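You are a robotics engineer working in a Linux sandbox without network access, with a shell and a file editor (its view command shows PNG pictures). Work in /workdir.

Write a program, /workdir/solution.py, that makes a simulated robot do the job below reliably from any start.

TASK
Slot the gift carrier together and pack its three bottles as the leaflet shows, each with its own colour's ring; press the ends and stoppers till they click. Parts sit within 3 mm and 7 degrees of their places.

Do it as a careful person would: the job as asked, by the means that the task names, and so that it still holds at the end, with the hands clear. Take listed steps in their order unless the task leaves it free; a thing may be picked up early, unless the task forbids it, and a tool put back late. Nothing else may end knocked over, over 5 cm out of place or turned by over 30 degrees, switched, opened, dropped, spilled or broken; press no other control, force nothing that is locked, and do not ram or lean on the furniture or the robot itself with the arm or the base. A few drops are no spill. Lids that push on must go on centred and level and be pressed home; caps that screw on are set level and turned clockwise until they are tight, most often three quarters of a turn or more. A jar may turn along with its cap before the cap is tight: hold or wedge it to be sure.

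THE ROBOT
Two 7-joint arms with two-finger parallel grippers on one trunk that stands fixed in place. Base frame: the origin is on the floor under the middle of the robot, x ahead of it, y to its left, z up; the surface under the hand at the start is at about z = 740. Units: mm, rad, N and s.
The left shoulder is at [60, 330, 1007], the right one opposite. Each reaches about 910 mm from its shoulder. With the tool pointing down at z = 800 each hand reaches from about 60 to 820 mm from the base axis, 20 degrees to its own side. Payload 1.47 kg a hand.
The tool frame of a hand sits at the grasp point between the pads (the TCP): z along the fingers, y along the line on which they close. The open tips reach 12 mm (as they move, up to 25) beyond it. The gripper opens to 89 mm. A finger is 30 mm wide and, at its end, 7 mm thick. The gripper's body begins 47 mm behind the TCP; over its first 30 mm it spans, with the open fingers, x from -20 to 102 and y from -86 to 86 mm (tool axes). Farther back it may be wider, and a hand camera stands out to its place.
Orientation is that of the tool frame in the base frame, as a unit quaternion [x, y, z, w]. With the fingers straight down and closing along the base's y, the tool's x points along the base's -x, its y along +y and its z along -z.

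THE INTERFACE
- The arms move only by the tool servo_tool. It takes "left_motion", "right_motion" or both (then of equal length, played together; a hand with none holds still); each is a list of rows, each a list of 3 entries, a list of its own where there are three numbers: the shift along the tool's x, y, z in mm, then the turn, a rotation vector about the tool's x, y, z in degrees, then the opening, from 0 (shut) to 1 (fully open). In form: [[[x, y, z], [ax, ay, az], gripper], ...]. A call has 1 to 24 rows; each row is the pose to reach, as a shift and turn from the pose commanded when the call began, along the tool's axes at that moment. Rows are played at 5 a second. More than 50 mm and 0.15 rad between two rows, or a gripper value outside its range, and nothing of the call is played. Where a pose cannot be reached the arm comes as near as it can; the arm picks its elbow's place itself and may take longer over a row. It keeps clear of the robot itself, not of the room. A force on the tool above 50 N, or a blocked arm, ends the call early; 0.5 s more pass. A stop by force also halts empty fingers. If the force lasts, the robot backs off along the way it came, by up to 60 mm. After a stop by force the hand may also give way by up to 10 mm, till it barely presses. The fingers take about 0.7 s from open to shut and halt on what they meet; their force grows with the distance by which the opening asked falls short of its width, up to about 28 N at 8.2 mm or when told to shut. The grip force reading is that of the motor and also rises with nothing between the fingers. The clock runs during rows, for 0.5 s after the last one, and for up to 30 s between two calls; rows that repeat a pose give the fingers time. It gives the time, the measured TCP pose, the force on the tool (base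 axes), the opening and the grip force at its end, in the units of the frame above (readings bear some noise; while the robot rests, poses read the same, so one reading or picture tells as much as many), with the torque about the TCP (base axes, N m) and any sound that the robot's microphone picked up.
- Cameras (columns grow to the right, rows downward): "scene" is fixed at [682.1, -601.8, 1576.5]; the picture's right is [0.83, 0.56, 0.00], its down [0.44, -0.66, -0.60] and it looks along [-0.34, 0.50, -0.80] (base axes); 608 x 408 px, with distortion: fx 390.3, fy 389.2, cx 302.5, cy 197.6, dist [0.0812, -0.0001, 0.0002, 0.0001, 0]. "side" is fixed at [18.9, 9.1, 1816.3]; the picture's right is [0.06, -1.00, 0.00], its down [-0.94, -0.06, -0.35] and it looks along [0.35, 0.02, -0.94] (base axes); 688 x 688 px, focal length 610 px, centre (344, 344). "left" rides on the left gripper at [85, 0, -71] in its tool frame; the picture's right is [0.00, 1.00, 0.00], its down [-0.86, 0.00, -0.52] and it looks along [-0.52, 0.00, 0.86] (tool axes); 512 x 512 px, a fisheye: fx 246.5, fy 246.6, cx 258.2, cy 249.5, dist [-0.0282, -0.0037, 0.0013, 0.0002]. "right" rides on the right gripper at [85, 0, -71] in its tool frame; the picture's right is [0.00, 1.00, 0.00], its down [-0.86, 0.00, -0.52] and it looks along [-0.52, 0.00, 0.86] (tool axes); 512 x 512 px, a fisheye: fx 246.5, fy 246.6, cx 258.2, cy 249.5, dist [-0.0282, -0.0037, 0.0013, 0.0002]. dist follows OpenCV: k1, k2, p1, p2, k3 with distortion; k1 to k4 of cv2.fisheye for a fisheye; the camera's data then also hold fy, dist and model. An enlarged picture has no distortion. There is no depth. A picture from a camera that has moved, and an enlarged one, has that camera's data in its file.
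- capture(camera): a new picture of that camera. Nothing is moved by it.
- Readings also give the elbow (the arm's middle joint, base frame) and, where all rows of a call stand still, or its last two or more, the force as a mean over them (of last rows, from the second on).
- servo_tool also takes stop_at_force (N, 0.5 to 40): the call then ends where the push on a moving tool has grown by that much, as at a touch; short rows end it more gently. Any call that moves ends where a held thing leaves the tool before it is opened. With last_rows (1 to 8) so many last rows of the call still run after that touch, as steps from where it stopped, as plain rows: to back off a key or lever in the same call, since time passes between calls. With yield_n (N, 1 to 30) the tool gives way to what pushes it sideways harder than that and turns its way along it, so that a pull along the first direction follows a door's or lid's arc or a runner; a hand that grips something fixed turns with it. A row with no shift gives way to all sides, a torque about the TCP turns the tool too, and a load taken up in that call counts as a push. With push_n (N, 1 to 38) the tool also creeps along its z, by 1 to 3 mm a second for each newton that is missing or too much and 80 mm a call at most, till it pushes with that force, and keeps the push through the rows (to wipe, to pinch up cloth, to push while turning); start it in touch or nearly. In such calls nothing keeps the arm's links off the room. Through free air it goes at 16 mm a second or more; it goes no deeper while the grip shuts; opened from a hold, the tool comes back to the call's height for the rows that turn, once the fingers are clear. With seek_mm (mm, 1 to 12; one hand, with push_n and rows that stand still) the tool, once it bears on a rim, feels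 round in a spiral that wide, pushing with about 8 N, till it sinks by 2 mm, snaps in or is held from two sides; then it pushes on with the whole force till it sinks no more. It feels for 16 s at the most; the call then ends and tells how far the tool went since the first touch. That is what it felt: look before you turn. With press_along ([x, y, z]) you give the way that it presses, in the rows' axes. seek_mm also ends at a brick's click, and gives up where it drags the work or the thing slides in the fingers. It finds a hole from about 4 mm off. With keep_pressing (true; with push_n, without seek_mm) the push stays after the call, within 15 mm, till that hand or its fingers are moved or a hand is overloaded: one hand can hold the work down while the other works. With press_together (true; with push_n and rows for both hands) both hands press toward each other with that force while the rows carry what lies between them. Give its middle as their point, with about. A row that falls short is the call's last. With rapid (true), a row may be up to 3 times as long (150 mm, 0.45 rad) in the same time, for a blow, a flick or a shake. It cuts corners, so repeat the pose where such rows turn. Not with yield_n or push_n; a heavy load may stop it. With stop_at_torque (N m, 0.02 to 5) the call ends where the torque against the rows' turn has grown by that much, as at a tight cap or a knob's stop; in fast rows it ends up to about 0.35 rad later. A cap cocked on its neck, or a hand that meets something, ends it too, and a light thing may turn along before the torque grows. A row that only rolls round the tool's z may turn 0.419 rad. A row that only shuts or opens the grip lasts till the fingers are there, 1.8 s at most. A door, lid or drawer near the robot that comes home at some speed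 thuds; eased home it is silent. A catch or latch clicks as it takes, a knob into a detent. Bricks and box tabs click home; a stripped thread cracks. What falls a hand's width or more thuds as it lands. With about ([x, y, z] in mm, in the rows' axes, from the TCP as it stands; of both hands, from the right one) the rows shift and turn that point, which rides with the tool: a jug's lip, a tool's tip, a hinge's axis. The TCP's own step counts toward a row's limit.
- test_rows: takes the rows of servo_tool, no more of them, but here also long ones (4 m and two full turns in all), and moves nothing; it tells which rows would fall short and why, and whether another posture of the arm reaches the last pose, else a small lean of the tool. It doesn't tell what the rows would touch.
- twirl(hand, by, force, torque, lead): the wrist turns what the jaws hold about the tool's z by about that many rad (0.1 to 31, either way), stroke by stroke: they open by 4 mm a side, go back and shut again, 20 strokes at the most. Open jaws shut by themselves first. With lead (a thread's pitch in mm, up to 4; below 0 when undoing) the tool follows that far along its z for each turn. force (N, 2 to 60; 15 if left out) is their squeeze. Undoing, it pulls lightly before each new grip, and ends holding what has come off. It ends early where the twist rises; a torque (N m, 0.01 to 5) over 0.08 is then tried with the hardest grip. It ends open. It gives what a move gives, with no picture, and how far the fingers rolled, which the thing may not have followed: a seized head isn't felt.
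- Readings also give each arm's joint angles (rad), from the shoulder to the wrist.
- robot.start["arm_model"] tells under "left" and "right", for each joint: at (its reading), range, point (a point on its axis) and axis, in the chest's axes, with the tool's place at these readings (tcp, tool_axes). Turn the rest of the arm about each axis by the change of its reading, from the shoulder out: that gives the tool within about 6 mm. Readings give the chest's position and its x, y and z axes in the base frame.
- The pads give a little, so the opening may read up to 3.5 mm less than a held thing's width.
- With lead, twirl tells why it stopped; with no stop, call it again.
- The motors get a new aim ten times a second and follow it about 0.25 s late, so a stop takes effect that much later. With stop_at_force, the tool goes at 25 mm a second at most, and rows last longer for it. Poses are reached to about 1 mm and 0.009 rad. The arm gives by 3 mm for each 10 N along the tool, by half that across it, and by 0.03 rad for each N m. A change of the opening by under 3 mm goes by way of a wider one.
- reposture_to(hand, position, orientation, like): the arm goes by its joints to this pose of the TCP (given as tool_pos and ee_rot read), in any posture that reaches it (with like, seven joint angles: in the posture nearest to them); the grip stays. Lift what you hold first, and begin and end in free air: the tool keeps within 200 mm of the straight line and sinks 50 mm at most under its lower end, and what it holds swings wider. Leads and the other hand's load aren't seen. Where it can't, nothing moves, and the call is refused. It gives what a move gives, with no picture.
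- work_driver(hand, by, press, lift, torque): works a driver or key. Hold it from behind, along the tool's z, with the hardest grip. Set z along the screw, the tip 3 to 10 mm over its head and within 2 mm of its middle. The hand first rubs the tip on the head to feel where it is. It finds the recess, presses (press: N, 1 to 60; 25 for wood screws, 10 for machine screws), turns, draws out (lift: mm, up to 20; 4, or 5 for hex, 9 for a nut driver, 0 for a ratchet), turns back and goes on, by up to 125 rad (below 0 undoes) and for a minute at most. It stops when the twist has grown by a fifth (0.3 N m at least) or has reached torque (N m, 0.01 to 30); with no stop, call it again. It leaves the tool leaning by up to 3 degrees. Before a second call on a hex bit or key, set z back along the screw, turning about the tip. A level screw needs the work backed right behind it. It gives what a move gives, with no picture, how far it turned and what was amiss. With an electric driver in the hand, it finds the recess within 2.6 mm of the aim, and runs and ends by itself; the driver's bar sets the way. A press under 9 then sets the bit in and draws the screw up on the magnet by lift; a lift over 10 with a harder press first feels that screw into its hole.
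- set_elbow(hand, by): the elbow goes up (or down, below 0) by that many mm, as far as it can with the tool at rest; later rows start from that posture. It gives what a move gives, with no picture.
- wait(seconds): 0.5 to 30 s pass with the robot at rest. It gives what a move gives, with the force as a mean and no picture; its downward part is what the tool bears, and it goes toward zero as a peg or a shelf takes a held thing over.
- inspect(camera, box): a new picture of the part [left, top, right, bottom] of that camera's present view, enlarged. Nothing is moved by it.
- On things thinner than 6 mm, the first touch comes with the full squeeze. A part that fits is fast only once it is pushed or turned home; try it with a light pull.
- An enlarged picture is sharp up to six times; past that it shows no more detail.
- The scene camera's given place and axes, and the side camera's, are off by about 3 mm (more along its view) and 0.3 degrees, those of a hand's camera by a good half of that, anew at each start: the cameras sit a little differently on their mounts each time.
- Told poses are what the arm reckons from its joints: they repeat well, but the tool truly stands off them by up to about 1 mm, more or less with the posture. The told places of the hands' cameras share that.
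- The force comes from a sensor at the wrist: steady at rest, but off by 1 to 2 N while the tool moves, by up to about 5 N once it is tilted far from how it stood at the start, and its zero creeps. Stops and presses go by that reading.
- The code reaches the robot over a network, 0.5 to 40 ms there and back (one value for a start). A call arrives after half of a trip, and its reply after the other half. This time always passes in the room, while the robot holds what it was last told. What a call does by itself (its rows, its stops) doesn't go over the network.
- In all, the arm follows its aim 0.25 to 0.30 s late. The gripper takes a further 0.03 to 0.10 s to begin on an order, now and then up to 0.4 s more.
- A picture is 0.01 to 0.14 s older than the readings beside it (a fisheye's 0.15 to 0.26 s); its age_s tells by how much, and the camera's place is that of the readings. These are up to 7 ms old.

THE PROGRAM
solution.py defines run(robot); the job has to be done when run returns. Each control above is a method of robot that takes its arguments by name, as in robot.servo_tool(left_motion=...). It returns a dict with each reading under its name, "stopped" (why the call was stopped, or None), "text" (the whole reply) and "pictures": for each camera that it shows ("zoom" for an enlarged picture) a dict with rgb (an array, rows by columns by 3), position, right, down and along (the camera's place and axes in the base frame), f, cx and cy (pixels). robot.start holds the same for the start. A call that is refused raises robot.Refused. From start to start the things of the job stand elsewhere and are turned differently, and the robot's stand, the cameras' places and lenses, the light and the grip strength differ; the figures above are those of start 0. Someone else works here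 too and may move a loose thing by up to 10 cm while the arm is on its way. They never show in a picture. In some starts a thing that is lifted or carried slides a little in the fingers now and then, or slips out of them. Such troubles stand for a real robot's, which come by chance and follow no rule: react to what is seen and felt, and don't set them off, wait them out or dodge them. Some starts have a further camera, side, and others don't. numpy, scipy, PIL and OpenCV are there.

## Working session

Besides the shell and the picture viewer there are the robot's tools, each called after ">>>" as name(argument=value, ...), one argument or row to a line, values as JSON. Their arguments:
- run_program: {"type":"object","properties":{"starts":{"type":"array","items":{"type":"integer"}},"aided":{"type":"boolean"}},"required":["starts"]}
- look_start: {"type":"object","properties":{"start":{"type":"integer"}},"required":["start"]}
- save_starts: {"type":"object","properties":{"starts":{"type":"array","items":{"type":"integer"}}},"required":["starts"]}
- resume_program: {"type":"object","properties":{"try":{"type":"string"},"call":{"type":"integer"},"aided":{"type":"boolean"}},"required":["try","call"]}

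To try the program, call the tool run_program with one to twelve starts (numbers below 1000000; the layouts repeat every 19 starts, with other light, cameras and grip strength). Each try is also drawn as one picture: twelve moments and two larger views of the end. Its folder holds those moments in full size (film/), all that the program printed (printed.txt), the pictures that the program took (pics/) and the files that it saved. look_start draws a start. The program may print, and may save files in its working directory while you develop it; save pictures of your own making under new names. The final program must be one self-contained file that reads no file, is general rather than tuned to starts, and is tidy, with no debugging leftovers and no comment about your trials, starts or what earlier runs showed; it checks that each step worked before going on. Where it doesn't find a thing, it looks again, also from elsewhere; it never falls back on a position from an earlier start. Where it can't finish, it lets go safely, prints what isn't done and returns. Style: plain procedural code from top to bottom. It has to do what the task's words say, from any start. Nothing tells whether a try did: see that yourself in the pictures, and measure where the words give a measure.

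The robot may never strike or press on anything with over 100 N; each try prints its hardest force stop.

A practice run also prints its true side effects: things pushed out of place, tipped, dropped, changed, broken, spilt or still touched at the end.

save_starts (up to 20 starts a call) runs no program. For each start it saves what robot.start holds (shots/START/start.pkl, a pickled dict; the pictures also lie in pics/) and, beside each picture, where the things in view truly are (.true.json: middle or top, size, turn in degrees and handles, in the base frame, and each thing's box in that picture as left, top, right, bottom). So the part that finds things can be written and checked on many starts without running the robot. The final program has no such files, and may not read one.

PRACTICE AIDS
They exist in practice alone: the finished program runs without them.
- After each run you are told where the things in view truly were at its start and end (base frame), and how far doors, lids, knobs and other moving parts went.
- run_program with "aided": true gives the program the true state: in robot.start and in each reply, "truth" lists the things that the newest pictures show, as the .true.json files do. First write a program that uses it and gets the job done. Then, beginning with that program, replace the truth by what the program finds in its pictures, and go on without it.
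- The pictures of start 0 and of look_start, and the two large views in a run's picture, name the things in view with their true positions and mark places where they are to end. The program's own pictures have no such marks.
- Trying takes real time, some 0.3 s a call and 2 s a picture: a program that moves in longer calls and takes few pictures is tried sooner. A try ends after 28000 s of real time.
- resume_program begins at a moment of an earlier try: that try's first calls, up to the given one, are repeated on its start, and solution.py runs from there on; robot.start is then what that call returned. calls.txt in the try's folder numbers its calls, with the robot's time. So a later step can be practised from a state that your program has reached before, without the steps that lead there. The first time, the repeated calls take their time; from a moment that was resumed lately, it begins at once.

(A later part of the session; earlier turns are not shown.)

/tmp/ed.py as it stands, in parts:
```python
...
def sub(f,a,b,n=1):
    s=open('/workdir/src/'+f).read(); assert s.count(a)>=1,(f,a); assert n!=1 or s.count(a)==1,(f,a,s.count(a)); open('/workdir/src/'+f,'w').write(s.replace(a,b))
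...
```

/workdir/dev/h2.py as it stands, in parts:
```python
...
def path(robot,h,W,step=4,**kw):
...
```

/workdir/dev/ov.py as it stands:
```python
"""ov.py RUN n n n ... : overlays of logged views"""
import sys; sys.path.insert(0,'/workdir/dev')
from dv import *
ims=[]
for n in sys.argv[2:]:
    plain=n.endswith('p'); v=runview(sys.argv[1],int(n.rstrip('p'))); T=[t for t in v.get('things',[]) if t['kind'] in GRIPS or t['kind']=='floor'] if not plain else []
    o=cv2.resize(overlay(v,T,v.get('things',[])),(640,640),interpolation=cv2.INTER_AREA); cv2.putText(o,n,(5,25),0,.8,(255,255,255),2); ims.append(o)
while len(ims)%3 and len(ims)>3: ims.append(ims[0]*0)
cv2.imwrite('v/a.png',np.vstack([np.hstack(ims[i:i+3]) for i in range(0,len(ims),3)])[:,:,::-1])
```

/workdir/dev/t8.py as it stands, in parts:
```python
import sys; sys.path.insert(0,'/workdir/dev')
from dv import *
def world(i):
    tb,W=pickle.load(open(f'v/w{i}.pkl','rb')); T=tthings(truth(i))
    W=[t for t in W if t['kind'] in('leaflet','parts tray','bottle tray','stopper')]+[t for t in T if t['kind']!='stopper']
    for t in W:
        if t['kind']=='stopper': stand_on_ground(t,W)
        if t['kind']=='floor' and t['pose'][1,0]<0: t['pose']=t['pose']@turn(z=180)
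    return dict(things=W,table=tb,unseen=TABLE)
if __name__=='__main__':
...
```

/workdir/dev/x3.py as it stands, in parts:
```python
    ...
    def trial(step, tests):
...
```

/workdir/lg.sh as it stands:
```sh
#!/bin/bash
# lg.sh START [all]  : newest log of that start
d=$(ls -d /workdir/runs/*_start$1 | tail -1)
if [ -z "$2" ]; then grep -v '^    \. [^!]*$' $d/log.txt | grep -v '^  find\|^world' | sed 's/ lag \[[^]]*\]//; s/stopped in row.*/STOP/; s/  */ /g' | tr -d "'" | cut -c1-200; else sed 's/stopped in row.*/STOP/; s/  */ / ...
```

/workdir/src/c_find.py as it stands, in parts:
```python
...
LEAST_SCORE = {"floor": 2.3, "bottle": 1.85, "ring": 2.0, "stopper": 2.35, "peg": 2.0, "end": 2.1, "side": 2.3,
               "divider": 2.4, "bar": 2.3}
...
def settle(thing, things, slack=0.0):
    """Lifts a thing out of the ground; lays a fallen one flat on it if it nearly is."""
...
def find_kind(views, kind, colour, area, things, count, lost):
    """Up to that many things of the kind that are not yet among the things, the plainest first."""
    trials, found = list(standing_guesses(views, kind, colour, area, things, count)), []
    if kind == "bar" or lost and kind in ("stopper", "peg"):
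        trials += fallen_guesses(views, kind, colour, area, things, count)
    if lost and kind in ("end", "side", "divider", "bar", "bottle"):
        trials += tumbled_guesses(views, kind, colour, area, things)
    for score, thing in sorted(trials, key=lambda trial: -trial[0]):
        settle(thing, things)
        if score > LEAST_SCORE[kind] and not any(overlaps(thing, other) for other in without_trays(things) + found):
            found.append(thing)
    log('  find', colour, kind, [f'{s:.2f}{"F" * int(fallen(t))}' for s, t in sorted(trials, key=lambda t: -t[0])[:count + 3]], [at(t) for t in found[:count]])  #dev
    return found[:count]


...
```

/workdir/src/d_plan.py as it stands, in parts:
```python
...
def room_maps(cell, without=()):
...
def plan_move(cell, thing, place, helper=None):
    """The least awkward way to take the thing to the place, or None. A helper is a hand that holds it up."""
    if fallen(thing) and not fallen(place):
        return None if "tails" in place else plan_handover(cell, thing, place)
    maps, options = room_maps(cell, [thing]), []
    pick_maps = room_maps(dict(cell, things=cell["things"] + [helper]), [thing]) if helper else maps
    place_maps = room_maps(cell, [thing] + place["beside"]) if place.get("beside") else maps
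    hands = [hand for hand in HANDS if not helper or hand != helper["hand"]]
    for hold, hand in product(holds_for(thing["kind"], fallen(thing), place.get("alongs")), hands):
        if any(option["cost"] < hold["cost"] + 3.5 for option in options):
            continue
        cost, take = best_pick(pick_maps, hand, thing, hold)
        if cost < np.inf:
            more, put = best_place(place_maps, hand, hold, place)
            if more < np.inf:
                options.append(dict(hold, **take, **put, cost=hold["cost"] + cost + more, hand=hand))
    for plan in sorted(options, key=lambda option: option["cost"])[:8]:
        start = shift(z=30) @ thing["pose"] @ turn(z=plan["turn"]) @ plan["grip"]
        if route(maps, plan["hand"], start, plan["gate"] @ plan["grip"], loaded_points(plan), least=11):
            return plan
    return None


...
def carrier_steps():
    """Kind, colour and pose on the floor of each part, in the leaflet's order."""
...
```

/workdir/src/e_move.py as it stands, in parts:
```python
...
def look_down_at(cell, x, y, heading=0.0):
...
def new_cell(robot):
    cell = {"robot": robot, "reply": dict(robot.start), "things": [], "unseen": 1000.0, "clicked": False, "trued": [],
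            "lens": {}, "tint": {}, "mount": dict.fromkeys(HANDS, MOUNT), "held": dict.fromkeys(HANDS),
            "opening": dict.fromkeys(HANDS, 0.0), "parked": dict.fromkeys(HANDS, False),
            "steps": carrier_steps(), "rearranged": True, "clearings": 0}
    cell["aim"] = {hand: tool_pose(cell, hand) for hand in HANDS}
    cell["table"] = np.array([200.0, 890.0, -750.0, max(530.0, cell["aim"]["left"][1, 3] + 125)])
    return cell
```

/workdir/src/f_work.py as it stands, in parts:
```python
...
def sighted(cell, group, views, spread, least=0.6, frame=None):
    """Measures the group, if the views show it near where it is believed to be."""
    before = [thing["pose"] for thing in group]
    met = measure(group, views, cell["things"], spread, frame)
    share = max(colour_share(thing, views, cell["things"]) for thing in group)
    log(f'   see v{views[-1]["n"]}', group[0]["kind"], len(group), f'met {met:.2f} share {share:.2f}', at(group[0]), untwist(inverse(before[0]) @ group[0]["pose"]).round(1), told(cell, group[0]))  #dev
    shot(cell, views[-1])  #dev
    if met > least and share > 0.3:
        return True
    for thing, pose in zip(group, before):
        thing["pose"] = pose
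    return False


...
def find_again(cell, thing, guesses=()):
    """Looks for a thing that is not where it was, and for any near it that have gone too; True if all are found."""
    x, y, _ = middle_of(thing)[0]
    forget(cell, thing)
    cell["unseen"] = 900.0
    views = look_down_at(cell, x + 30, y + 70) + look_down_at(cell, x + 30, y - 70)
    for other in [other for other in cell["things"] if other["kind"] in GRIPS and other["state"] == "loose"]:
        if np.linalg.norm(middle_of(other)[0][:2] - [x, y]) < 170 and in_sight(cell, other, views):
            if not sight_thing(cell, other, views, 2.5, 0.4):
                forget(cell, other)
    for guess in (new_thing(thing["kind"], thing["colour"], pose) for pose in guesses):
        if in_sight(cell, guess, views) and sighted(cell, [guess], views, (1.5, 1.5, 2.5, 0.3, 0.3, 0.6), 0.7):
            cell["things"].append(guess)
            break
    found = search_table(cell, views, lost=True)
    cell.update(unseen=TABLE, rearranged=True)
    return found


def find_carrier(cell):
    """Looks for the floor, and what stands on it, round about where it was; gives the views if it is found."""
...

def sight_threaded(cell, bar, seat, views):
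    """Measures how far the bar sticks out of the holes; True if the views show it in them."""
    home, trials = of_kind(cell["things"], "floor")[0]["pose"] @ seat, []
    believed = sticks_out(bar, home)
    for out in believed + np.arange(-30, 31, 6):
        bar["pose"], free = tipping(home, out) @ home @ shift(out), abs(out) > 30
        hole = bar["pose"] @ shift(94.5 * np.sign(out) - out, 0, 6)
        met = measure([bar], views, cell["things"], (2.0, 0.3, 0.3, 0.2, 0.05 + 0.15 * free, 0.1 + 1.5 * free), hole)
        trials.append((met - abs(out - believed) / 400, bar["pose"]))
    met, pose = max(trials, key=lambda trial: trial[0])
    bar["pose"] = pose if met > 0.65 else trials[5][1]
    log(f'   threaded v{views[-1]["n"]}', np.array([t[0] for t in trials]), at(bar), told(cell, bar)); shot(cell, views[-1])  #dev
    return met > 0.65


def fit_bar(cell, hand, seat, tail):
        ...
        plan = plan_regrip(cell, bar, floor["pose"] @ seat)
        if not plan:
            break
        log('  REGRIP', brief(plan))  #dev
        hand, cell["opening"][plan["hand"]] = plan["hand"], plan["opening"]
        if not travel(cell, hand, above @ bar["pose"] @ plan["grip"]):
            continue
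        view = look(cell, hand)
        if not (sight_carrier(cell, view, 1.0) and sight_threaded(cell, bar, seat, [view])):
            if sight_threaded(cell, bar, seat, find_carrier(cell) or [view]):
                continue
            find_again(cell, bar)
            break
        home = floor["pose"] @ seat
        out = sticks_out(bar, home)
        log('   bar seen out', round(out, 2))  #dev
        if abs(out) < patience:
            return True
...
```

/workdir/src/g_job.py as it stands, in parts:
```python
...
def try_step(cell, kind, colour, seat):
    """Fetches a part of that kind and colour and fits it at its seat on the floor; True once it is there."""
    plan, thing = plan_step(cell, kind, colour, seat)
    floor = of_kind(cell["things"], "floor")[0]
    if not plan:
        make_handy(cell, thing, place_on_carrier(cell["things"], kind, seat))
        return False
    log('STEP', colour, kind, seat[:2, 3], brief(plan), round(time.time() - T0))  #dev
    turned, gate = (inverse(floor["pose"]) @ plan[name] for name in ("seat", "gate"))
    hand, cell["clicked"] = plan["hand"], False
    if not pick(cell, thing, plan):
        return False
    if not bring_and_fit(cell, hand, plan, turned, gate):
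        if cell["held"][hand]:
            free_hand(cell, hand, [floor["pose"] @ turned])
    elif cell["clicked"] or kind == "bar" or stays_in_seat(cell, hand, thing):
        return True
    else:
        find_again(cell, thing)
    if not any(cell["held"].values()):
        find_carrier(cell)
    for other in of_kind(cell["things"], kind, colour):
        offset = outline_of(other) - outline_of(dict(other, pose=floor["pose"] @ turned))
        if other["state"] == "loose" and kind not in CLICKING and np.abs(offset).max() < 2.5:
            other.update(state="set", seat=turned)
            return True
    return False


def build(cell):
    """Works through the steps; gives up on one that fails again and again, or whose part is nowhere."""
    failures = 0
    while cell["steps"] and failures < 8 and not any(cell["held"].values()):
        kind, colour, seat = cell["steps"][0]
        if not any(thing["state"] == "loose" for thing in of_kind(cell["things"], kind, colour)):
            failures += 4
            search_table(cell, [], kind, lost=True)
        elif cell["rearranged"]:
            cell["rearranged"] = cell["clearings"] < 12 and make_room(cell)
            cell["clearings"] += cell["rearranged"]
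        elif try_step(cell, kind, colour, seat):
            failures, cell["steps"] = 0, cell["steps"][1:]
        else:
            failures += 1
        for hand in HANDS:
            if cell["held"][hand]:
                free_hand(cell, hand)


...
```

>>> run_program(
  starts=[45,100,46,110],
  aided=true,
)

```text
start 45: the program ran to its end; ended at 579 s after 246 calls; force stops 0; side effects: none; picture: runs/032_start45/film.png
truly, at the start (base frame, mm): carrier floor middle [627.0, 15.0, 748.0], turned -90.0 degrees; carrier side middle [472.0, 317.0, 771.0], turned -97.0 degrees; carrier divider middle [669.0, 296.0, 772.0], turned -97.0 degrees; handle peg middle [601.0, -127.0, 757.0], turned -133.0 degrees; carrier side middle [517.0, 311.0, 771.0], turned -97.0 degrees; carrier divider middle [663.0, 250.0, 772.0], turned -97.0 degrees; handle peg middle [718.0, 5.0, 757.0], turned -23.0 degrees; handle bar middle [608.0, 77.0, 762.0], turned -3.0 degrees; red gift bottle middle [518.0, -14.0, 815.0], turned 116.0 degrees; red neck ring middle [566.0, -462.0, 746.0], turned -105.0 degrees; yellow gift bottle middle [680.0, -365.0, 821.0], turned -90.0 degrees; yellow neck ring middle [728.0, -444.0, 746.0], turned 179.0 degrees; blue gift bottle middle [664.0, -245.0, 821.0], turned 42.0 degrees; blue neck ring middle [467.0, -108.0, 746.0], turned 121.0 degrees; carrier end middle [681.0, 391.0, 853.0], turned -97.0 degrees; carrier end middle [675.0, 343.0, 853.0], turned -97.0 degrees
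truly, at the end (base frame, mm): carrier floor middle [627.0, 15.0, 748.0], turned -90.0 degrees; carrier side middle [472.0, 317.0, 771.0], turned -97.0 degrees; carrier divider middle [669.0, 296.0, 772.0], turned -97.0 degrees; handle peg middle [601.0, -127.0, 757.0], turned -133.0 degrees; carrier side middle [517.0, 311.0, 771.0], turned -97.0 degrees; carrier divider middle [663.0, 250.0, 772.0], turned -97.0 degrees; handle peg middle [718.0, 5.0, 757.0], turned -23.0 degrees; handle bar middle [458.0, 20.0, 746.0], turned 72.0 degrees; red gift bottle middle [627.0, 78.0, 831.0], turned 176.0 degrees; red neck ring middle [566.0, -462.0, 746.0], turned -105.0 degrees; yellow gift bottle middle [680.0, -365.0, 821.0], turned -90.0 degrees; yellow neck ring middle [728.0, -444.0, 746.0], turned 179.0 degrees; blue gift bottle middle [664.0, -245.0, 821.0], turned 42.0 degrees; blue neck ring middle [467.0, -108.0, 746.0], turned 121.0 degrees; carrier end middle [627.0, -79.0, 852.0], turned -90.0 degrees; carrier end middle [627.0, 110.0, 852.0], turned -90.0 degrees
Not done: blue bottle, yellow bottle, bar, peg, peg

start 100: the program ran to its end; ended at 464 s after 254 calls; force stops 0; side effects: none; picture: runs/032_start100/film.png
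truly, at the start (base frame, mm): carrier floor middle [492.0, 0.0, 748.0], turned 117.0 degrees; carrier side middle [427.0, 295.0, 771.0], turned -90.0 degrees; carrier divider middle [625.0, 299.0, 772.0], turned -90.0 degrees; handle peg middle [368.0, 184.0, 757.0], turned 3.0 degrees; carrier side middle [472.0, 295.0, 771.0], turned -90.0 degrees; carrier divider middle [625.0, 253.0, 772.0], turned -90.0 degrees; handle peg middle [620.0, 13.0, 757.0], turned 136.0 degrees; handle bar middle [527.0, 295.0, 762.0], turned -90.0 degrees; red gift bottle middle [617.0, -280.0, 821.0], turned -89.0 degrees; red neck ring middle [489.0, -369.0, 752.0], turned 144.0 degrees; yellow gift bottle middle [618.0, -360.0, 821.0], turned -89.0 degrees; yellow neck ring middle [648.0, -93.0, 746.0], turned 129.0 degrees; blue gift bottle middle [504.0, -205.0, 821.0], turned -45.0 degrees; blue neck ring middle [752.0, -242.0, 746.0], turned -58.0 degrees; carrier end middle [625.0, 395.0, 853.0], turned -90.0 degrees; carrier end middle [625.0, 347.0, 853.0], turned -90.0 degrees
truly, at the end (base frame, mm): carrier floor middle [492.0, 0.0, 748.0], turned 117.0 degrees; carrier side middle [427.0, 295.0, 771.0], turned -90.0 degrees; carrier divider middle [625.0, 299.0, 772.0], turned -90.0 degrees; handle peg middle [445.0, 94.0, 943.0], turned 88.0 degrees; carrier side middle [472.0, 295.0, 771.0], turned -90.0 degrees; carrier divider middle [625.0, 253.0, 772.0], turned -90.0 degrees; handle peg middle [540.0, -97.0, 943.0], turned 58.0 degrees; handle bar middle [492.0, -1.0, 938.0], turned -64.0 degrees; red gift bottle middle [464.0, 56.0, 831.0], turned 27.0 degrees; red neck ring middle [489.0, -369.0, 752.0], turned 144.0 degrees; yellow gift bottle middle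 [492.0, 1.0, 831.0], turned 12.0 degrees; yellow neck ring middle [648.0, -93.0, 746.0], turned 129.0 degrees; blue gift bottle middle [521.0, -56.0, 831.0], turned -169.0 degrees; blue neck ring middle [752.0, -242.0, 746.0], turned -58.0 degrees; carrier end middle [534.0, -85.0, 852.0], turned -64.0 degrees; carrier end middle [450.0, 84.0, 852.0], turned -63.0 degrees

start 46: the program ran to its end; ended at 505 s after 275 calls; force stops 0; side effects: none; picture: runs/032_start46/film.png
truly, at the start (base frame, mm): carrier floor middle [537.0, 32.0, 748.0], turned -173.0 degrees; carrier side middle [378.0, 318.0, 771.0], turned -93.0 degrees; carrier divider middle [576.0, 311.0, 772.0], turned -93.0 degrees; handle peg middle [491.0, 295.0, 763.0], turned 47.0 degrees; carrier side middle [423.0, 315.0, 771.0], turned -93.0 degrees; carrier divider middle [573.0, 265.0, 772.0], turned -93.0 degrees; handle peg middle [591.0, 124.0, 757.0], turned 113.0 degrees; handle bar middle [334.0, 369.0, 748.0], turned -92.0 degrees; red gift bottle middle [716.0, -341.0, 815.0], turned 32.0 degrees; red neck ring middle [465.0, -431.0, 746.0], turned -97.0 degrees; yellow gift bottle middle [600.0, -313.0, 821.0], turned -113.0 degrees; yellow neck ring middle [566.0, -229.0, 752.0], turned -19.0 degrees; blue gift bottle middle [580.0, -155.0, 821.0], turned -90.0 degrees; blue neck ring middle [436.0, -225.0, 752.0], turned -130.0 degrees; carrier end middle [581.0, 407.0, 853.0], turned -93.0 degrees; carrier end middle [578.0, 359.0, 853.0], turned -93.0 degrees
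truly, at the end (base frame, mm): carrier floor middle [537.0, 33.0, 748.0], turned -173.0 degrees; carrier side middle [378.0, 318.0, 771.0], turned -93.0 degrees; carrier divider middle [576.0, 311.0, 772.0], turned -93.0 degrees; handle peg middle [642.0, 46.0, 943.0], turned -2.0 degrees; carrier side middle [423.0, 315.0, 771.0], turned -93.0 degrees; carrier divider middle [573.0, 265.0, 772.0], turned -93.0 degrees; handle peg middle [431.0, 19.0, 943.0], turned -116.0 degrees; handle bar middle [536.0, 33.0, 938.0], turned 7.0 degrees; red gift bottle middle [600.0, 40.0, 831.0], turned 40.0 degrees; red neck ring middle [465.0, -431.0, 746.0], turned -97.0 degrees; yellow gift bottle middle [539.0, 34.0, 831.0], turned -91.0 degrees; yellow neck ring middle [566.0, -229.0, 752.0], turned -19.0 degrees; blue gift bottle middle [476.0, 25.0, 831.0], turned 82.0 degrees; blue neck ring middle [436.0, -225.0, 752.0], turned -130.0 degrees; carrier end middle [443.0, 21.0, 852.0], turned -173.0 degrees; carrier end middle [631.0, 45.0, 852.0], turned -172.0 degrees

start 110: the program ran to its end; ended at 462 s after 260 calls; force stops 0; side effects: none; picture: runs/032_start110/film.png
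truly, at the start (base frame, mm): carrier floor middle [389.0, 138.0, 748.0], turned -176.0 degrees; carrier side middle [296.0, 363.0, 771.0], turned -89.0 degrees; carrier divider middle [494.0, 370.0, 772.0], turned -89.0 degrees; handle peg middle [467.0, -28.0, 757.0], turned -95.0 degrees; carrier side middle [341.0, 364.0, 771.0], turned -89.0 degrees; carrier divider middle [495.0, 324.0, 772.0], turned -89.0 degrees; handle peg middle [362.0, 34.0, 757.0], turned -155.0 degrees; handle bar middle [396.0, 365.0, 762.0], turned -89.0 degrees; red gift bottle middle [530.0, -185.0, 821.0], turned -90.0 degrees; red neck ring middle [472.0, 20.0, 746.0], turned 92.0 degrees; yellow gift bottle middle [530.0, -265.0, 821.0], turned -90.0 degrees; yellow neck ring middle [343.0, -140.0, 752.0], turned -117.0 degrees; blue gift bottle middle [286.0, 1.0, 815.0], turned -126.0 degrees; blue neck ring middle [580.0, -360.0, 746.0], turned -102.0 degrees; carrier end middle [493.0, 466.0, 853.0], turned -89.0 degrees; carrier end middle [493.0, 418.0, 853.0], turned -89.0 degrees
truly, at the end (base frame, mm): carrier floor middle [389.0, 138.0, 748.0], turned -177.0 degrees; carrier side middle [296.0, 363.0, 771.0], turned -89.0 degrees; carrier divider middle [494.0, 370.0, 772.0], turned -89.0 degrees; handle peg middle [282.0, 132.0, 943.0], turned 168.0 degrees; carrier side middle [341.0, 364.0, 771.0], turned -89.0 degrees; carrier divider middle [495.0, 324.0, 772.0], turned -89.0 degrees; handle peg middle [495.0, 144.0, 943.0], turned -95.0 degrees; handle bar middle [389.0, 138.0, 938.0], turned -177.0 degrees; red gift bottle middle [450.0, 142.0, 831.0], turned -72.0 degrees; red neck ring middle [472.0, 20.0, 746.0], turned 92.0 degrees; yellow gift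 bottle middle [390.0, 138.0, 831.0], turned -87.0 degrees; yellow neck ring middle [343.0, -140.0, 752.0], turned -117.0 degrees; blue gift bottle middle [327.0, 134.0, 831.0], turned 163.0 degrees; blue neck ring middle [580.0, -360.0, 746.0], turned -102.0 degrees; carrier end middle [295.0, 133.0, 852.0], turned -177.0 degrees; carrier end middle [484.0, 144.0, 852.0], turned -176.0 degrees
```

```bash
cd /workdir && for s in 100 46 110; do echo == $s; ./lg.sh $s | tac | sed '/STEP dark bar/q' | tac | sed '/STEP green/q' | cut -c1-170 | grep -v "see v"; done; echo; ./lg.sh 45 | tail -22 | cut -c1-170; ./lg.sh 110 all | tac | sed '/STEP dark bar/q' | tac | sed -n '/bar seen out/,/bar out/p' | cut -c1-150
```

```text
== 100
STEP dark bar [0. 0.] left tilt 0 at [-30. 0. 2.] turn 180 open 32.0 drop None cost 5.6 518
 held v53 bar [1.08 1.03 0.99 1. 1.01] [-0. -0.1 0.1 0. 0.1 0.1] err [-0.5 -0.2 0.2] tilt 2
 held v54 bar [1.08 1.04 0.98 1.01 1.02] [-0.1 -0. 0. -0. 0. 0. ] err [-0.6 -0.5 0.4] tilt 1
 feel [0. 0.] [-0.11 0.42 6.6 ]
 bar out -124.6 False
 REGRIP left tilt 0 at [62. 0. 2.] turn 0 open 30.0 drop None cost 0.6
 threaded v55 [0.33 0.42 0.48 0.48 0.97 0.99 0.54 0.68 0.69 0.57 0.62] (436.4,111.7,928.6,-64.6,L6.0) err [ 0.1 0.2 -0.4] tilt 6
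 bar seen out -125.02
 feel [0. 0.] [0.01 0.3 7.07]
 bar out -0.2 True
 REGRIP right tilt 0 at [54. 0. 2.] turn 0 open 30.0 drop None cost 0.5
 threaded v56 [0.47 0.65 0.63 0.67 0.57 0.98 0.7 0.45 0.51 0.41 0.42] (491.5,-0.1,931.4,-63.6) err [ 0.5 -0.1 -0.6]
 bar seen out -0.43
STEP green peg [106.6 0. ] left tilt 0 at [ 0. 0. 23.] turn 345 open 29.0 drop 11.5 cost 5.8 628
== 46
STEP dark bar [0. 0.] right tilt 0 at [-30. 0. 2.] turn 0 open 32.0 drop None cost 5.7 622
 held v60 bar [1.07 1.01 0.98 0.99 1. ] [-0.1 0.1 -0.2 -0. -0.1 0. ] err [ 1. 0.3 -0.1]
 held v61 bar [1.06 1. 0.96 0.98 0.99] [-0.1 0.1 -0.1 -0. 0. -0. ] err [ 0.7 -0.1 -0.1] tilt 1
 feel [0. 0.] [-0.57 0.13 6.66]
 bar out -124.2 False
 REGRIP left tilt 0 at [62. 0. 2.] turn 0 open 30.0 drop None cost 0.6
 threaded v62 [0.32 0.41 0.46 0.46 0.86 0.9 0.62 0.6 0.64 0.53 0.65] (413.7,16.9,929.0,7.2,L5.9) err [ 0.1 -0.2 -0. ] tilt 6
 bar seen out -124.79
 feel [0. 0.] [ 0.8 -0.34 6.27]
 bar out -0.3 True
 REGRIP left tilt 0 at [54. 0. 2.] turn 0 open 30.0 drop None cost 0.5
 threaded v63 [0.55 0.58 0.62 0.73 0.6 0.92 0.68 0.54 0.53 0.49 0.47] (536.8,32.7,931.7,7.2) err [-0.2 -0.3 -0.3]
 bar seen out -0.72
STEP green peg [106.6 0. ] left tilt 14 at [ 7. 0. 26.] turn 45 open 29.0 drop 11.5 cost 8.0 717
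== 110
STEP dark bar [0. 0.] left tilt 0 at [0. 0. 2.] turn 0 open 32.0 drop None cost 7.1 533
 held v53 bar [1.02 0.97 0.71 0.94 0.95] [-0.1 0.2 -0. -0. -0.1 -0. ] err [ 0.1 -0.2 0.8]
 elbow left 42 [-77.8, 479.1, 1223.9]
 held v54 bar [1.01 0.96 0.74 0.93 0.95] [-0.1 0. 0.1 -0. -0. 0. ] err [0.6 0.3 1.3]
 feel [0. 0.] [-0.37 1.4 6.85]
 bar out -124.1 False
 REGRIP left tilt 0 at [62. 0. 2.] turn 0 open 30.0 drop None cost 0.6
 threaded v55 [0.29 0.39 0.43 0.42 0.92 0.96 0.69 0.76 0.75 0.57 0.55] (266.5,131.0,928.9,3.6,L6.0) err [-0.1 -0.1 -0.2] tilt 6
 bar seen out -123.75
 . 372 l n6 force=3.0 [424.4 140.2 958.8] F [-0.1 -0.3 0.1] w 15.9 g 28.0 ! STOP
 feel [0. 0.] [-0.38 0.04 2.94]
 . 378 l n6 force=3.0 [422. 140.3 957.7] F [-1.4 -0.5 0.6] w 15.9 g 27.8 ! STOP
 feel [ 0. -0.5] [-0.01 -1.29 0.47]
 feel [0. 0.75] [-0.33 0.72 7.52]
 bar out -0.4 True
 REGRIP left tilt 0 at [54. 0. 2.] turn 0 open 30.0 drop None cost 0.5
 threaded v56 [0.51 0.67 0.59 0.67 0.69 0.99 0.71 0.67 0.53 0.43 0.36] (388.8,137.9,931.8,3.6) err [-0.2 -0.1 -0.2]
 bar seen out -0.79
STEP green peg [106.6 0. ] left tilt 0 at [ 0. 0. 23.] turn 300 open 29.0 drop 11.5 cost 5.3 654

 see v69 stopper 1 met 0.60 share 0.60 (803.8,-291.2,742.8) [-0.8 -0. 1.5 -0. -0. -0. ] 
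 see v69 peg 1 met 0.59 share 0.99 (599.6,-126.9,740.8) [-0.3 -1. -0.1 0. 0. -0. ] err [-1.4 0.1 0.3]
FOUND bottle [(663.7,-244.6,745.1)err [-0.3 0.5 -0.9]] truth [([664.0, -245.0, 821.0], 42.0, 0)]
STEP blue bottle [-62.4 0. ] left tilt 38 at [ 0. 0. 131.] turn 315 open 42.0 drop 0.0 cost 13.7 819
 see v70 bottle 1 met 1.02 share 0.00 (665.2,-244.7,743.4) [ 1.5 -0.1 -1.7 -0. -0. -0. ] err [ 1.2 0.4 -2.6]
 see v72 bottle 1 met 0.63 share 0.77 (679.4,-363.4,746.4) [ 0.7 0.4 0.3 -0. -0. 0. ] err [-0.5 1.5 0.4]
 see v72 stopper 1 met 0.56 share 0.94 (672.0,-168.4,749.4) [0.4 0.2 1. 0. 0. 0. ] 
 see v72 stopper 1 met 0.68 share 0.58 (739.7,-120.0,744.0) [ 0.3 0.2 1.2 0. -0. -0. ] 
 see v72 stopper 1 met 0.62 share 0.59 (804.2,-290.5,744.0) [ 0.4 0.7 1.2 -0. -0. -0. ] 
 see v72 peg 1 met 0.63 share 0.99 (600.2,-126.8,740.7) [ 0.6 0.2 -0.1 -0. 0. -0. ] err [-0.8 0.2 0.2]
FOUND bottle [(664.2,-244.1,745.3)err [ 0.1 0.9 -0.7]] truth [([664.0, -245.0, 821.0], 42.0, 0)]
STEP blue bottle [-62.4 0. ] left tilt 38 at [ 0. 0. 131.] turn 315 open 42.0 drop 0.0 cost 13.7 857
 elbow right 50 [-66.0, -386.0, 1271.2]
 see v73 bottle 1 met 1.01 share 0.00 (664.8,-244.5,743.5) [ 0.7 -0.4 -1.8 -0. -0. -0. ] err [ 0.8 0.5 -2.5]
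 see v75 bottle 1 met 0.64 share 0.74 (679.8,-363.8,746.2) [ 0.4 -0.4 -0.3 -0. -0. -0. ] err [-0.2 1.1 0.2]
 see v75 stopper 1 met 0.49 share 0.90 (672.7,-167.8,749.3) [ 0.6 0.6 -0.1 -0. 0. -0. ] 
 see v75 stopper 1 met 0.69 share 0.63 (740.4,-119.3,742.6) [ 0.7 0.7 -1.5 0. 0. 0. ] 
 see v75 stopper 1 met 0.64 share 0.63 (805.1,-290.8,742.9) [ 0.9 -0.3 -1.1 -0. -0. -0. ] 
 see v75 peg 1 met 0.59 share 1.00 (600.8,-125.8,740.8) [ 0.6 1. 0. -0. 0. 0. ] err [-0.2 1.2 0.3]
FOUND bottle [(664.3,-244.3,744.3)err [ 0.2 0.8 -1.7]] truth [([664.0, -245.0, 821.0], 42.0, 0)]
 elbow right 32 [-66.0, -387.0, 1270.8]
END 899.1472682952881
 bar seen out -123.75
 . 362 l n7 force=7 [325.3 134.3 962.3] lag [ 0.1 0.3 -0.1 0.2 0.1 0. ] F [-0.1 -0.4 0.1] w 30.0 g 0.0
 . 364 l n4 [325.3 134.3 962.3] lag [ 0.1 0.3 -0.1 0.2 0.1 0. ] F [-0.1 -0.3 0.2] w 15.9 g 28.1
 . 365 l n2 force=6 [327.8 135. 958.4] lag [ 0.1 -0.3 0.4 -0.1 0. -0.1] F [-0.2 -0.4 0.4] w 15.9 g 27.5
 . 369 l n19 force=4.5 [416.5 139.8 958.3] lag [ 0.1 0.4 0.5 -0.1 0. -0.1] F [ 0. -0.4 0. ] w 15.9 g 27.9
 . 370 l n2 [418.6 140. 958.8] lag [ 0.1 0.2 -0.1 -0.1 -0. -0. ] F [-0.2 -0.2 0.1] w 15.9 g 27.7
 . 372 l n6 force=3.0 [424.4 140.2 958.8] lag [-3.8 0.3 -0. -0.1 -0. -0. ] F [-0.1 -0.3 0.1] w 15.9 g 28.0 ! STOP
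 feel [0. 0.] [-0.38 0.04 2.94]
 . 373 l n1 [417.7 139.6 958.3] lag [-0.8 0.2 0.5 0. -0.1 -0. ] F [0.4 0.1 0. ] w 15.9 g 28.2
 . 374 l n2 [418.1 140.7 958.7] lag [-0.3 -0.5 -0.5 -0.1 -0.1 -0.1] F [-0.1 -0.4 0. ] w 15.9 g 28.0
 . 375 l n2 [418.1 140.7 958.7] lag [-0.2 -1. -0.7 -0.1 -0.1 -0.1] F [ 0. -0.3 -0.1] w 15.9 g 28.0
 . 376 l n2 [418.6 139.4 958.5] lag [ 0.2 -0.1 -0.6 -0. -0.1 0.2] F [-0.3 0.5 -0.1] w 15.9 g 27.1
 . 377 l n2 [418.4 139.5 957.7] lag [-0. 0.8 0.2 -0. -0.2 0.1] F [-0.2 0.4 0.6] w 15.9 g 28.1
 . 378 l n6 force=3.0 [422. 140.3 957.7] lag [-6.1 0. 0.2 -0. -0.1 -0.1] F [-1.4 -0.5 0.6] w 15.9 g 27.8 ! STOP
 feel [ 0. -0.5] [-0.01 -1.29 0.47]
 . 379 l n1 [418.2 140.1 957.7] lag [-0.3 -0. 0. -0. 0.1 0. ] F [ 0.2 -0.1 0.4] w 15.9 g 27.8
 . 380 l n2 [418. 140. 959.4] lag [-0.5 0.2 0.1 0.1 0.4 -0. ] F [ 0. -0.5 0.1] w 15.9 g 28.0
 . 381 l n2 [418.1 140. 959.5] lag [-0.2 0.2 -0.4 0.1 0.5 -0. ] F [-0.3 -0.6 0.1] w 15.9 g 27.9
 . 382 l n2 [418.5 141. 958.6] lag [ 0.3 -0.7 0. 0.1 0.1 -0. ] F [-0.4 -0.9 0.7] w 15.9 g 28.1
 . 383 l n2 [418.5 139.7 958.7] lag [ 0.1 -0.1 0.5 0.1 0.1 0.1] F [-0.2 -0.2 -0.1] w 15.9 g 28.0
 . 384 l n6 force=3.0 [428.8 140.4 959. ] lag [ 0.7 -0.1 0.1 0.2 0.2 -0. ] F [-0.5 1.1 0.1] w 15.9 g 27.4
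 feel [0. 0.75] [-0.33 0.72 7.52]
 . 386 l n6 force=4.5 [450.9 142. 958.9] lag [ 0.4 -0.4 0.1 0.2 0.2 -0. ] F [-0.8 1. 0.1] w 15.9 g 28.6
 . 387 l n2 force=4.5 [450.9 142. 958.9] lag [ 0.1 -0.4 0.1 0.2 0.2 -0. ] F [-0.1 1. -0.1] w 15.9 g 27.7
 . 388 l n2 force=4.5 [450.8 141.9 958.9] lag [-0.4 -0.3 0.1 0.2 0.2 -0. ] F [-0.1 1.2 0.2] w 15.9 g 28.6
 bar out -0.4 True
 bar seen out -0.79
STEP green peg [106.6 0. ] left tilt 0 at [ 0. 0. 23.] turn 300 open 29.0 drop 11.5 cost 5.3 654
 . 398 l n12 [361.9 34.1 939.6] lag [-0.2 -0.1 0.1 0. -0. 0. ] F [ 0. -0.6 0.2] w 29.1 g 0.0
 see v57 peg 1 met 0.88 share 0.96 (362.1,34.1,739.9) [ 0.2 0.2 -0.3 0. 0. 0. ] err [ 0.1 0.1 -0.6]
 . 400 l n8 [361. 34.5 813.9] lag [-0.9 0.7 -0. -0.1 -0.1 0. ] F [ 0. -0.4 0.2] w 28.8 g 0.1
 see v58 peg 1 met 0.87 share 0.61 (361.8,34.0,740.8) [-0.2 -0.1 0.8 -0. 0. 0. ] err [-0.2 -0. 0.3]
 . 402 l n5 force=7 [361.7 34. 789. ] lag [-0.1 0.1 -0.3 -0.1 -0.1 0. ] F [ 0. -0.4 0.1] w 28.8 g 0.0
 . 403 l n4 [361.7 34. 789.1] lag [-0.1 0.1 -0.4 -0.1 -0.1 0. ] F [ 0. -0.4 0.2] w 12.9 g 28.0
 . 405 l n7 force=20 [361.9 34.4 817. ] lag [-0.3 -0.3 -0.2 -0. -0.1 0. ] F [-0.1 -0.7 0. ] w 12.9 g 28.0
 . 409 l n17 [ 504.3 144.8 1026.9] lag [ 0.4 0.4 0.3 -0. 0.1 0.2] F [-0.4 -0.4 0.1] w 12.9 g 27.9
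 see v60 floor 7 met 0.93 share 1.00 (389.3,137.9,739.8,3.6) [-0.3 -0.1 -0.1 -0. 0. -0. ] err [ 0.3 -0.1 -0.2]
 . 410 l n2 [ 503.4 145.1 1019.1] lag [-0.3 0.1 0. 0. 0.1 0.1] F [-0.1 -0.3 0.1] w 12.9 g 27.8
 . 412 l n4 [494.4 144. 997.3] lag [-0.5 0.5 -0.2 0. 0.1 0.1] F [-0.1 -0.5 0.2] w 12.9 g 27.7
 see v61 floor 7 met 0.99 share 0.97 (389.5,138.2,739.8,3.7) [ 0.3 0.2 -0.1 0. -0. 0.1] err [ 0.5 0.2 -0.2]
 see v61 bar 1 met 1.02 share 0.88 (388.9,138.0,931.8,3.6) [ 0.1 -0.1 -0. 0. 0. -0. ] err [-0.1 -0. -0.2]
 held v61 peg [0.96 0.9 0.49 0.87 0.89] [-0.1 -0. 0.1 0.1 -0. -0. ] err [0.4 0. 0.4] tilt 1
 . 413 l n2 [495.7 144.3 993.1] lag [0.4 0.4 0.1 0.2 0.1 0.2] F [-0.3 -0.4 0.2] w 12.9 g 27.5
 . 414 l n2 [494.9 145. 993.3] lag [ 0. -0.2 -0.1 0. 0. 0.1] F [ 0. -0.5 0.2] w 12.9 g 28.8
 . 416 l n5 force=3.0 [495.2 144.8 985.1] lag [0.3 0.1 0.1 0. 0. 0.1] F [-0.2 -0.4 0.2] w 12.9 g 27.9
 feel [0. 0.] [-0. 0.15 5.12]
 . 417 l n2 force=4.0 [495.2 144.8 985.2] lag [0.3 0.1 0.6 0. 0. 0.1] F [-0.1 -0.3 0.1] w 12.9 g 28.0
 home? 11.0 False
 . 418 l n4 [495.2 144.8 985.2] lag [0.3 0.1 0.6 0. 0. 0.1] F [-0.2 -0.3 0.3] w 19.5 g 0.1
 . 419 l n3 [ 503.6 145.8 1009.2] lag [ 0.7 -0.4 -0.5 0. 0. 0.1] F [-0.4 -0.6 -0.4] w 19.5 g 0.1
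 . 421 l n4 [ 503.2 145.4 1048.7] lag [0.1 0.1 0.1 0. 0. 0.1] F [-0.3 -0.3 0.1] w 19.5 g 0.1
 CHECK True
 see v62 floor 8 met 0.91 share 1.00 (389.6,137.6,739.7,3.7) [ 0.1 -0.6 -0.2 0. 0. 0.1] err [ 0.6 -0.4 -0.3]
 see v62 peg 1 met 0.89 share 0.93 (495.5,144.2,925.7) [-0. -0.1 0. 0. -0. -0. ] err [ 0.5 0.2 -0.8]
STEP green peg [-106.6 0. ] left tilt 0 at [ 0. 0. 23.] turn 315 open 29.0 drop 11.5 cost 5.9 699
 . 424 l n11 [467. -28.4 940.6] lag [ 0.4 0.6 -0.6 -0. -0.1 -0.2] F [-0.2 -0.4 0.1] w 28.8 g 0.1
 see v63 peg 1 met 0.89 share 0.96 (467.8,-27.1,740.2) [ 0.6 0.6 -0.3 0. 0. 0. ] err [ 0.8 0.9 -0.3]
 . 426 l n8 [467.2 -27.3 814.4] lag [-0.3 0.5 -0.3 -0. -0.1 -0.3] F [-0.3 -0.6 0. ] w 28.8 g 0.1
 see v64 peg 1 met 0.88 share 0.78 (467.6,-27.2,740.2) [-0.2 -0. 0. -0. 0. 0. ] err [ 0.6 0.8 -0.3]
 . 428 l n5 force=7 [467.3 -27.4 787.9] lag [-0. 0.3 0.3 -0.2 -0.1 0.2] F [-0.1 -0.6 0.3] w 28.8 g 0.1
 . 430 l n4 [467.3 -27.4 788. ] lag [-0. 0.3 0.2 -0.2 -0.1 0.2] F [-0.1 -0.5 0.3] w 13.2 g 27.9
 . 432 l n7 force=20 [467.6 -27.7 816.8] lag [ 0.4 0.2 -0.7 -0.1 0.1 0.1] F [-0.2 -0.6 -0.1] w 13.2 g 27.5
 . 437 l n22 [ 275.7 130.4 1026.6] lag [-0.4 0.1 -0.1 0. 0.4 -0.1] F [ 0. -0.5 0.1] w 13.2 g 28.0
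 see v66 floor 8 met 0.87 share 1.00 (389.8,138.5,740.0,3.6) [ 0.2 0.9 0.1 -0. -0. -0.2] err [0.8 0.5 0. ]
 . 438 l n2 [ 275.8 132.1 1018.3] lag [-0.6 0.2 0.5 0.3 0. 0.3] F [-0.1 -0.5 0. ] w 13.2 g 27.9
 . 440 l n4 [282.9 132.3 996.8] lag [-0.3 0.2 -0.1 0.3 0. 0.3] F [-0.2 -0.7 0.1] w 13.2 g 27.2
 see v67 floor 8 met 0.89 share 1.00 (390.5,138.6,740.1,3.3) [ 0.8 0.1 0.1 -0. -0. -0.2] err [1.5 0.6 0.1]
 see v67 bar 1 met 0.99 share 0.67 (389.6,138.4,932.0,3.4) [-0.1 -0.1 -0.1 -0. -0. 0.1] err [ 0.6 0.4 -0. ]
 held v67 peg [0.95 0.86 0.5 0.86 0.88] [-0.2 0. -0. 0.1 -0. -0. ] err [ 1.2 0.2 -0.4] tilt 2
 . 441 l n2 [282.7 131.9 992.7] lag [ 0.3 0. -0.1 -0.3 -0.1 -0. ] F [-0.2 -0.6 0.1] w 13.2 g 28.0
 . 442 l n6 force=3.0 [282.8 131.7 984.6] lag [ 0.3 -0.2 0. -0.2 -0.1 -0. ] F [-0.3 -0.5 0. ] w 13.2 g 27.4
 feel [0. 0.] [ 0.26 -0.04 5. ]
 . 443 l n2 force=4.0 [282.7 131.7 984.6] lag [ 0.4 -0.1 0.5 -0.2 -0.1 -0. ] F [-0.2 -0.6 0.1] w 13.2 g 27.5
 home? 11.0 False
 . 445 l n4 [282.7 131.7 984.6] lag [ 0.4 -0.1 0.5 -0.2 -0.1 -0. ] F [-0.2 -0.5 -0.1] w 20.1 g 0.0
 . 446 l n3 [ 275.1 131.5 1008.7] lag [-0.2 -0.1 0.2 -0.1 -0.1 -0. ] F [-0.4 -0.5 0.1] w 20.1 g 0.1
 . 448 l n4 [ 274.7 132. 1049.6] lag [-0.1 0.6 -0.8 0.1 0. -0. ] F [-0.2 -0.5 0. ] w 20.1 g 0.1
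 CHECK True
 see v68 floor 9 met 0.88 share 1.00 (389.9,138.7,740.0,3.6) [-0.6 0.1 -0. -0.1 -0. 0.2] err [ 0.9 0.7 -0. ]
 see v68 peg 1 met 0.97 share 0.89 (282.6,132.3,925.8) [-0.1 -0.3 0. 0. -0. 0. ] err [ 0.6 0.3 -0.7]
 . 453 l n23 [ 384. 229.1 1104.8] lag [-0. -0.4 0.4 0.1 -0. -0.1] F [-0.2 -0.8 0.1] w 88.8 g 0.0
 . 455 l n8 [ 383.9 48.7 1105.2] lag [ 0.1 -0. 0. 0.1 -0. -0.1] F [-0.1 -0.6 -0.1] w 88.8 g 0.0
 elbow left 34 [-30.2, 359.0, 1289.1]
 CARRIER [0.61 0.15 0.18 0.2 0.6 0.13 0.12] (390.1,139.1,740.5,3.5)
 see v70 end 1 met 0.71 share 0.86 (296.3,133.7,745.8,-86.4) [-0.4 0.6 0.3 -0. 0.1 0.1] err [1.3 0.5 0.8]
 see v70 end 1 met 0.73 share 0.72 (484.0,144.8,746.1,-86.3) [ 0. -0.4 0.5 0. 0. 0.2] err [-0. 0.7 1.1]
 see v70 bottle 1 met 0.52 share 0.92 (451.1,142.6,756.4) [-1.4 -0.2 -0.1 0.1 -0.2 0. ] err [0.8 0.5 0.4]
 see v70 bottle 1 met 0.50 share 0.93 (390.4,138.6,756.2) [ 0.1 -0.5 -0.3 -0. -0. 0. ] err [0.3 0.6 0.2]
 see v70 bottle 1 met 0.60 share 0.88 (327.9,135.1,756.8) [-0. 0.1 0.3 -0.1 -0.1 -0. ] err [0.9 1. 0.8]
 see v70 peg 1 met 0.79 share 0.89 (495.2,145.0,927.3) [-0.7 -0.2 0.8 0. -0. -0. ] err [0.2 1. 0.8]
 see v70 peg 1 met 0.80 share 0.91 (283.5,132.5,926.8) [-0.7 0.1 0.5 -0. -0. 0. ] err [1.5 0.5 0.3]
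 see v70 bar 1 met 0.82 share 0.98 (389.1,138.6,933.3,3.6) [-0.2 -0.1 0.9 0. -0. 0.1] err [0.1 0.6 1.3]
 . 462 l n14 [ 339.4 430.2 1129.5] lag [-0.6 -0.2 0.5 -0.3 -0.1 0. ] F [-0.1 -0.6 0. ] w 88.8 g 0.1
END 765.7786087989807
```

```bash
cd /workdir && python3 dev/ov.py 032_start45 70 70p && ./lg.sh 45 | grep -n "STEP\|SNAG\|ASIDE\|PUSH" | cut -c1-170 | head -12
```

```text
10:ASIDE bar (608.4,77.5,756.0,177.0) [457.54 19.53 740. ] left tilt 0 at [45. 0. 2.] turn 180 open 32.0 drop 0.0 cost 6.8
17:STEP light end [94.5 0. ] left tilt 0 at [ 0. 0. 174.] turn 0 open 17.0 drop 0.0 cost 8.4 305
26:STEP light end [-94.5 0. ] left tilt 14 at [ 0. 0. 174.] turn 0 open 25.0 drop 0.0 cost 7.3 354
38:STEP light end [-94.5 0. ] right tilt 0 at [ 0. 0. 174.] turn 0 open 25.0 drop 0.0 cost 12.7 HELPER left tilt 0 at [ 0. -1. 97.] turn 0 open 60.0 drop None cost 8.2 sh
49:STEP red bottle [62.4 0. ] right tilt 14 at [ 0. 0. 131.] turn 30 open 42.0 drop 0.0 cost 8.2 523
60:STEP blue bottle [-62.4 0. ] left tilt 38 at [ 0. 0. 131.] turn 315 open 42.0 drop 0.0 cost 13.7 577
68:STEP blue bottle [-62.4 0. ] left tilt 38 at [ 0. 0. 131.] turn 315 open 42.0 drop 0.0 cost 13.7 616
76:STEP blue bottle [-62.4 0. ] left tilt 38 at [ 0. 0. 131.] turn 315 open 42.0 drop 0.0 cost 13.7 657
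84:STEP blue bottle [-62.4 0. ] left tilt 38 at [ 0. 0. 131.] turn 315 open 42.0 drop 0.0 cost 13.7 699
92:STEP blue bottle [-62.4 0. ] left tilt 38 at [ 0. 0. 131.] turn 315 open 42.0 drop 0.0 cost 13.7 738
100:STEP blue bottle [-62.4 0. ] left tilt 38 at [ 0. 0. 131.] turn 315 open 42.0 drop 0.0 cost 13.7 781
108:STEP blue bottle [-62.4 0. ] left tilt 38 at [ 0. 0. 131.] turn 315 open 42.0 drop 0.0 cost 13.7 819
```

View /workdir/v/a.png

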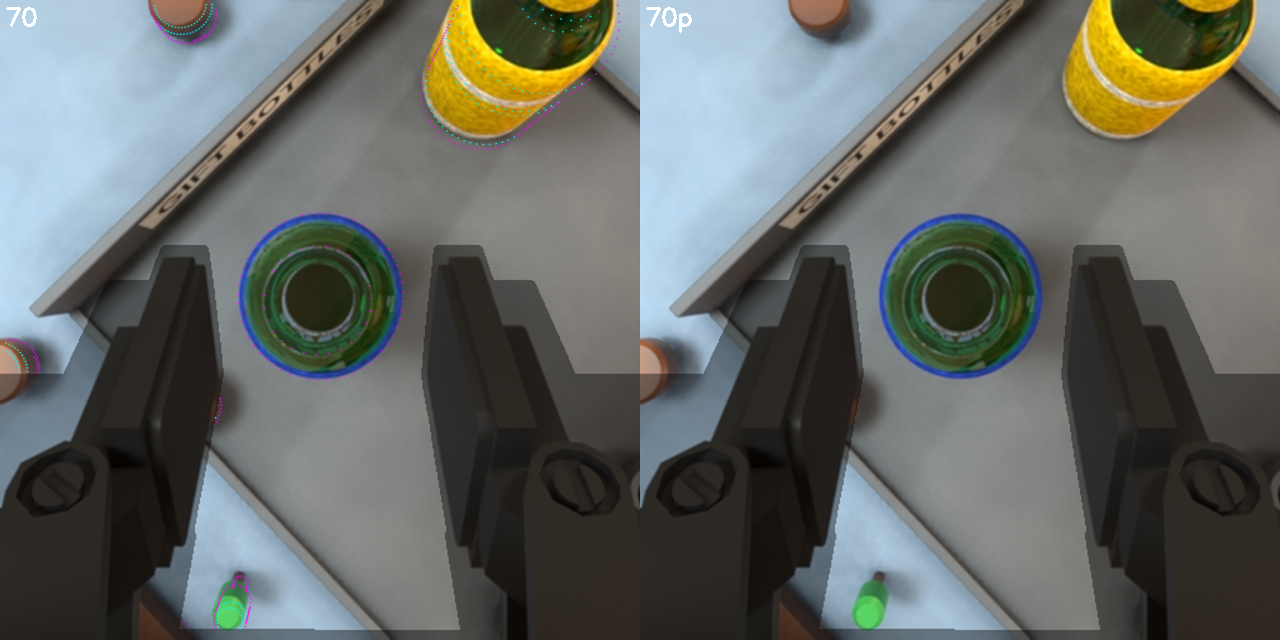

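```bash
cd /workdir && python3 - <<'E'
import sys; sys.path.insert(0,'dev')
from ed import *
sub('f_work.py','''    if met > least and share > 0.3:''','''    if met > least and (share > 0.3 or met > 0.85):''')
sub('f_work.py','def sight_threaded(cell, bar, seat, views):','def sight_threaded(cell, bar, seat, views, least):')
sub('f_work.py','pose if met > 0.65 else','pose if met > least else')
sub('f_work.py','''    return met > 0.65
''','''    return met > least
''')
sub('f_work.py','sight_threaded(cell, bar, seat, [view])):','sight_threaded(cell, bar, seat, [view], 0.78)):')
sub('f_work.py','find_carrier(cell) or [view]):','find_carrier(cell) or [view], 0.6):')
sub('f_work.py','''    views = look_down_at(cell, x + 30, y + 70) + look_down_at(cell, x + 30, y - 70)
''','''    views = look_down_at(cell, max(x, 435) + 75, y + 60) + look_down_at(cell, min(x, 590) - 15, y - 60)
''')
sub('c_find.py','''    for score, thing in sorted(trials, key=lambda trial: -trial[0]):
        settle(thing, things)
        if score > LEAST_SCORE[kind] and''','''    least = LEAST_SCORE[kind] + 0.8 * (kind == "bar" and len(views) < 3)
    for score, thing in sorted(trials, key=lambda trial: -trial[0]):
        settle(thing, things)
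        if score > least and''')
sub('d_plan.py','''            if more < np.inf:
                options.append(dict(hold, **take, **put, cost=hold["cost"] + cost + more, hand=hand))''','''            failures = sum(plan["hand"] == hand and np.allclose(plan["grip"], hold["grip"]) for plan in cell["tried"])
            cost += hold["cost"] + more + 3 * max(0, failures - 1)
            if cost < np.inf:
                options.append(dict(hold, **take, **put, cost=cost, hand=hand))''')
sub('e_move.py','''"steps": carrier_steps(), ''','''"steps": carrier_steps(), "tried": [], ''')
sub('g_job.py','''    hand, cell["clicked"] = plan["hand"], False
''','''    hand, cell["clicked"] = plan["hand"], False
    cell["tried"].append(plan)
''')
sub('g_job.py','''            failures, cell["steps"] = 0, cell["steps"][1:]''','''            failures, cell["tried"], cell["steps"] = 0, [], cell["steps"][1:]''')
E
sed -i 's/return dict(things=W,table=tb,unseen=TABLE)/return dict(things=W,table=tb,unseen=TABLE,tried=[])/' dev/t8.py
cat > dev/t24.py <<'E'
import sys; sys.path.insert(0,'/workdir/dev')
from t8 import *
ims=[]
for i in range(19):
    c=world(i); m=room_maps(c)[0]; tb=c['table']
    im=cv2.applyColorMap(np.clip((m-740)**.5*17,0,255).astype(np.uint8),cv2.COLORMAP_TURBO)[180:570,100:850][::-1,::-1].copy()
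    im=cv2.resize(im,None,fx=.53,fy=.53,interpolation=cv2.INTER_AREA); cv2.putText(im,str(i),(3,200),0,.6,(255,255,255),2); ims.append(im)
ims.append(ims[0]*0)
cv2.imwrite('v/a.png',np.vstack([np.hstack(ims[i:i+4]) for i in range(0,20,4)]))
E
python3 dev/t24.py
```

```text
(no output)
```

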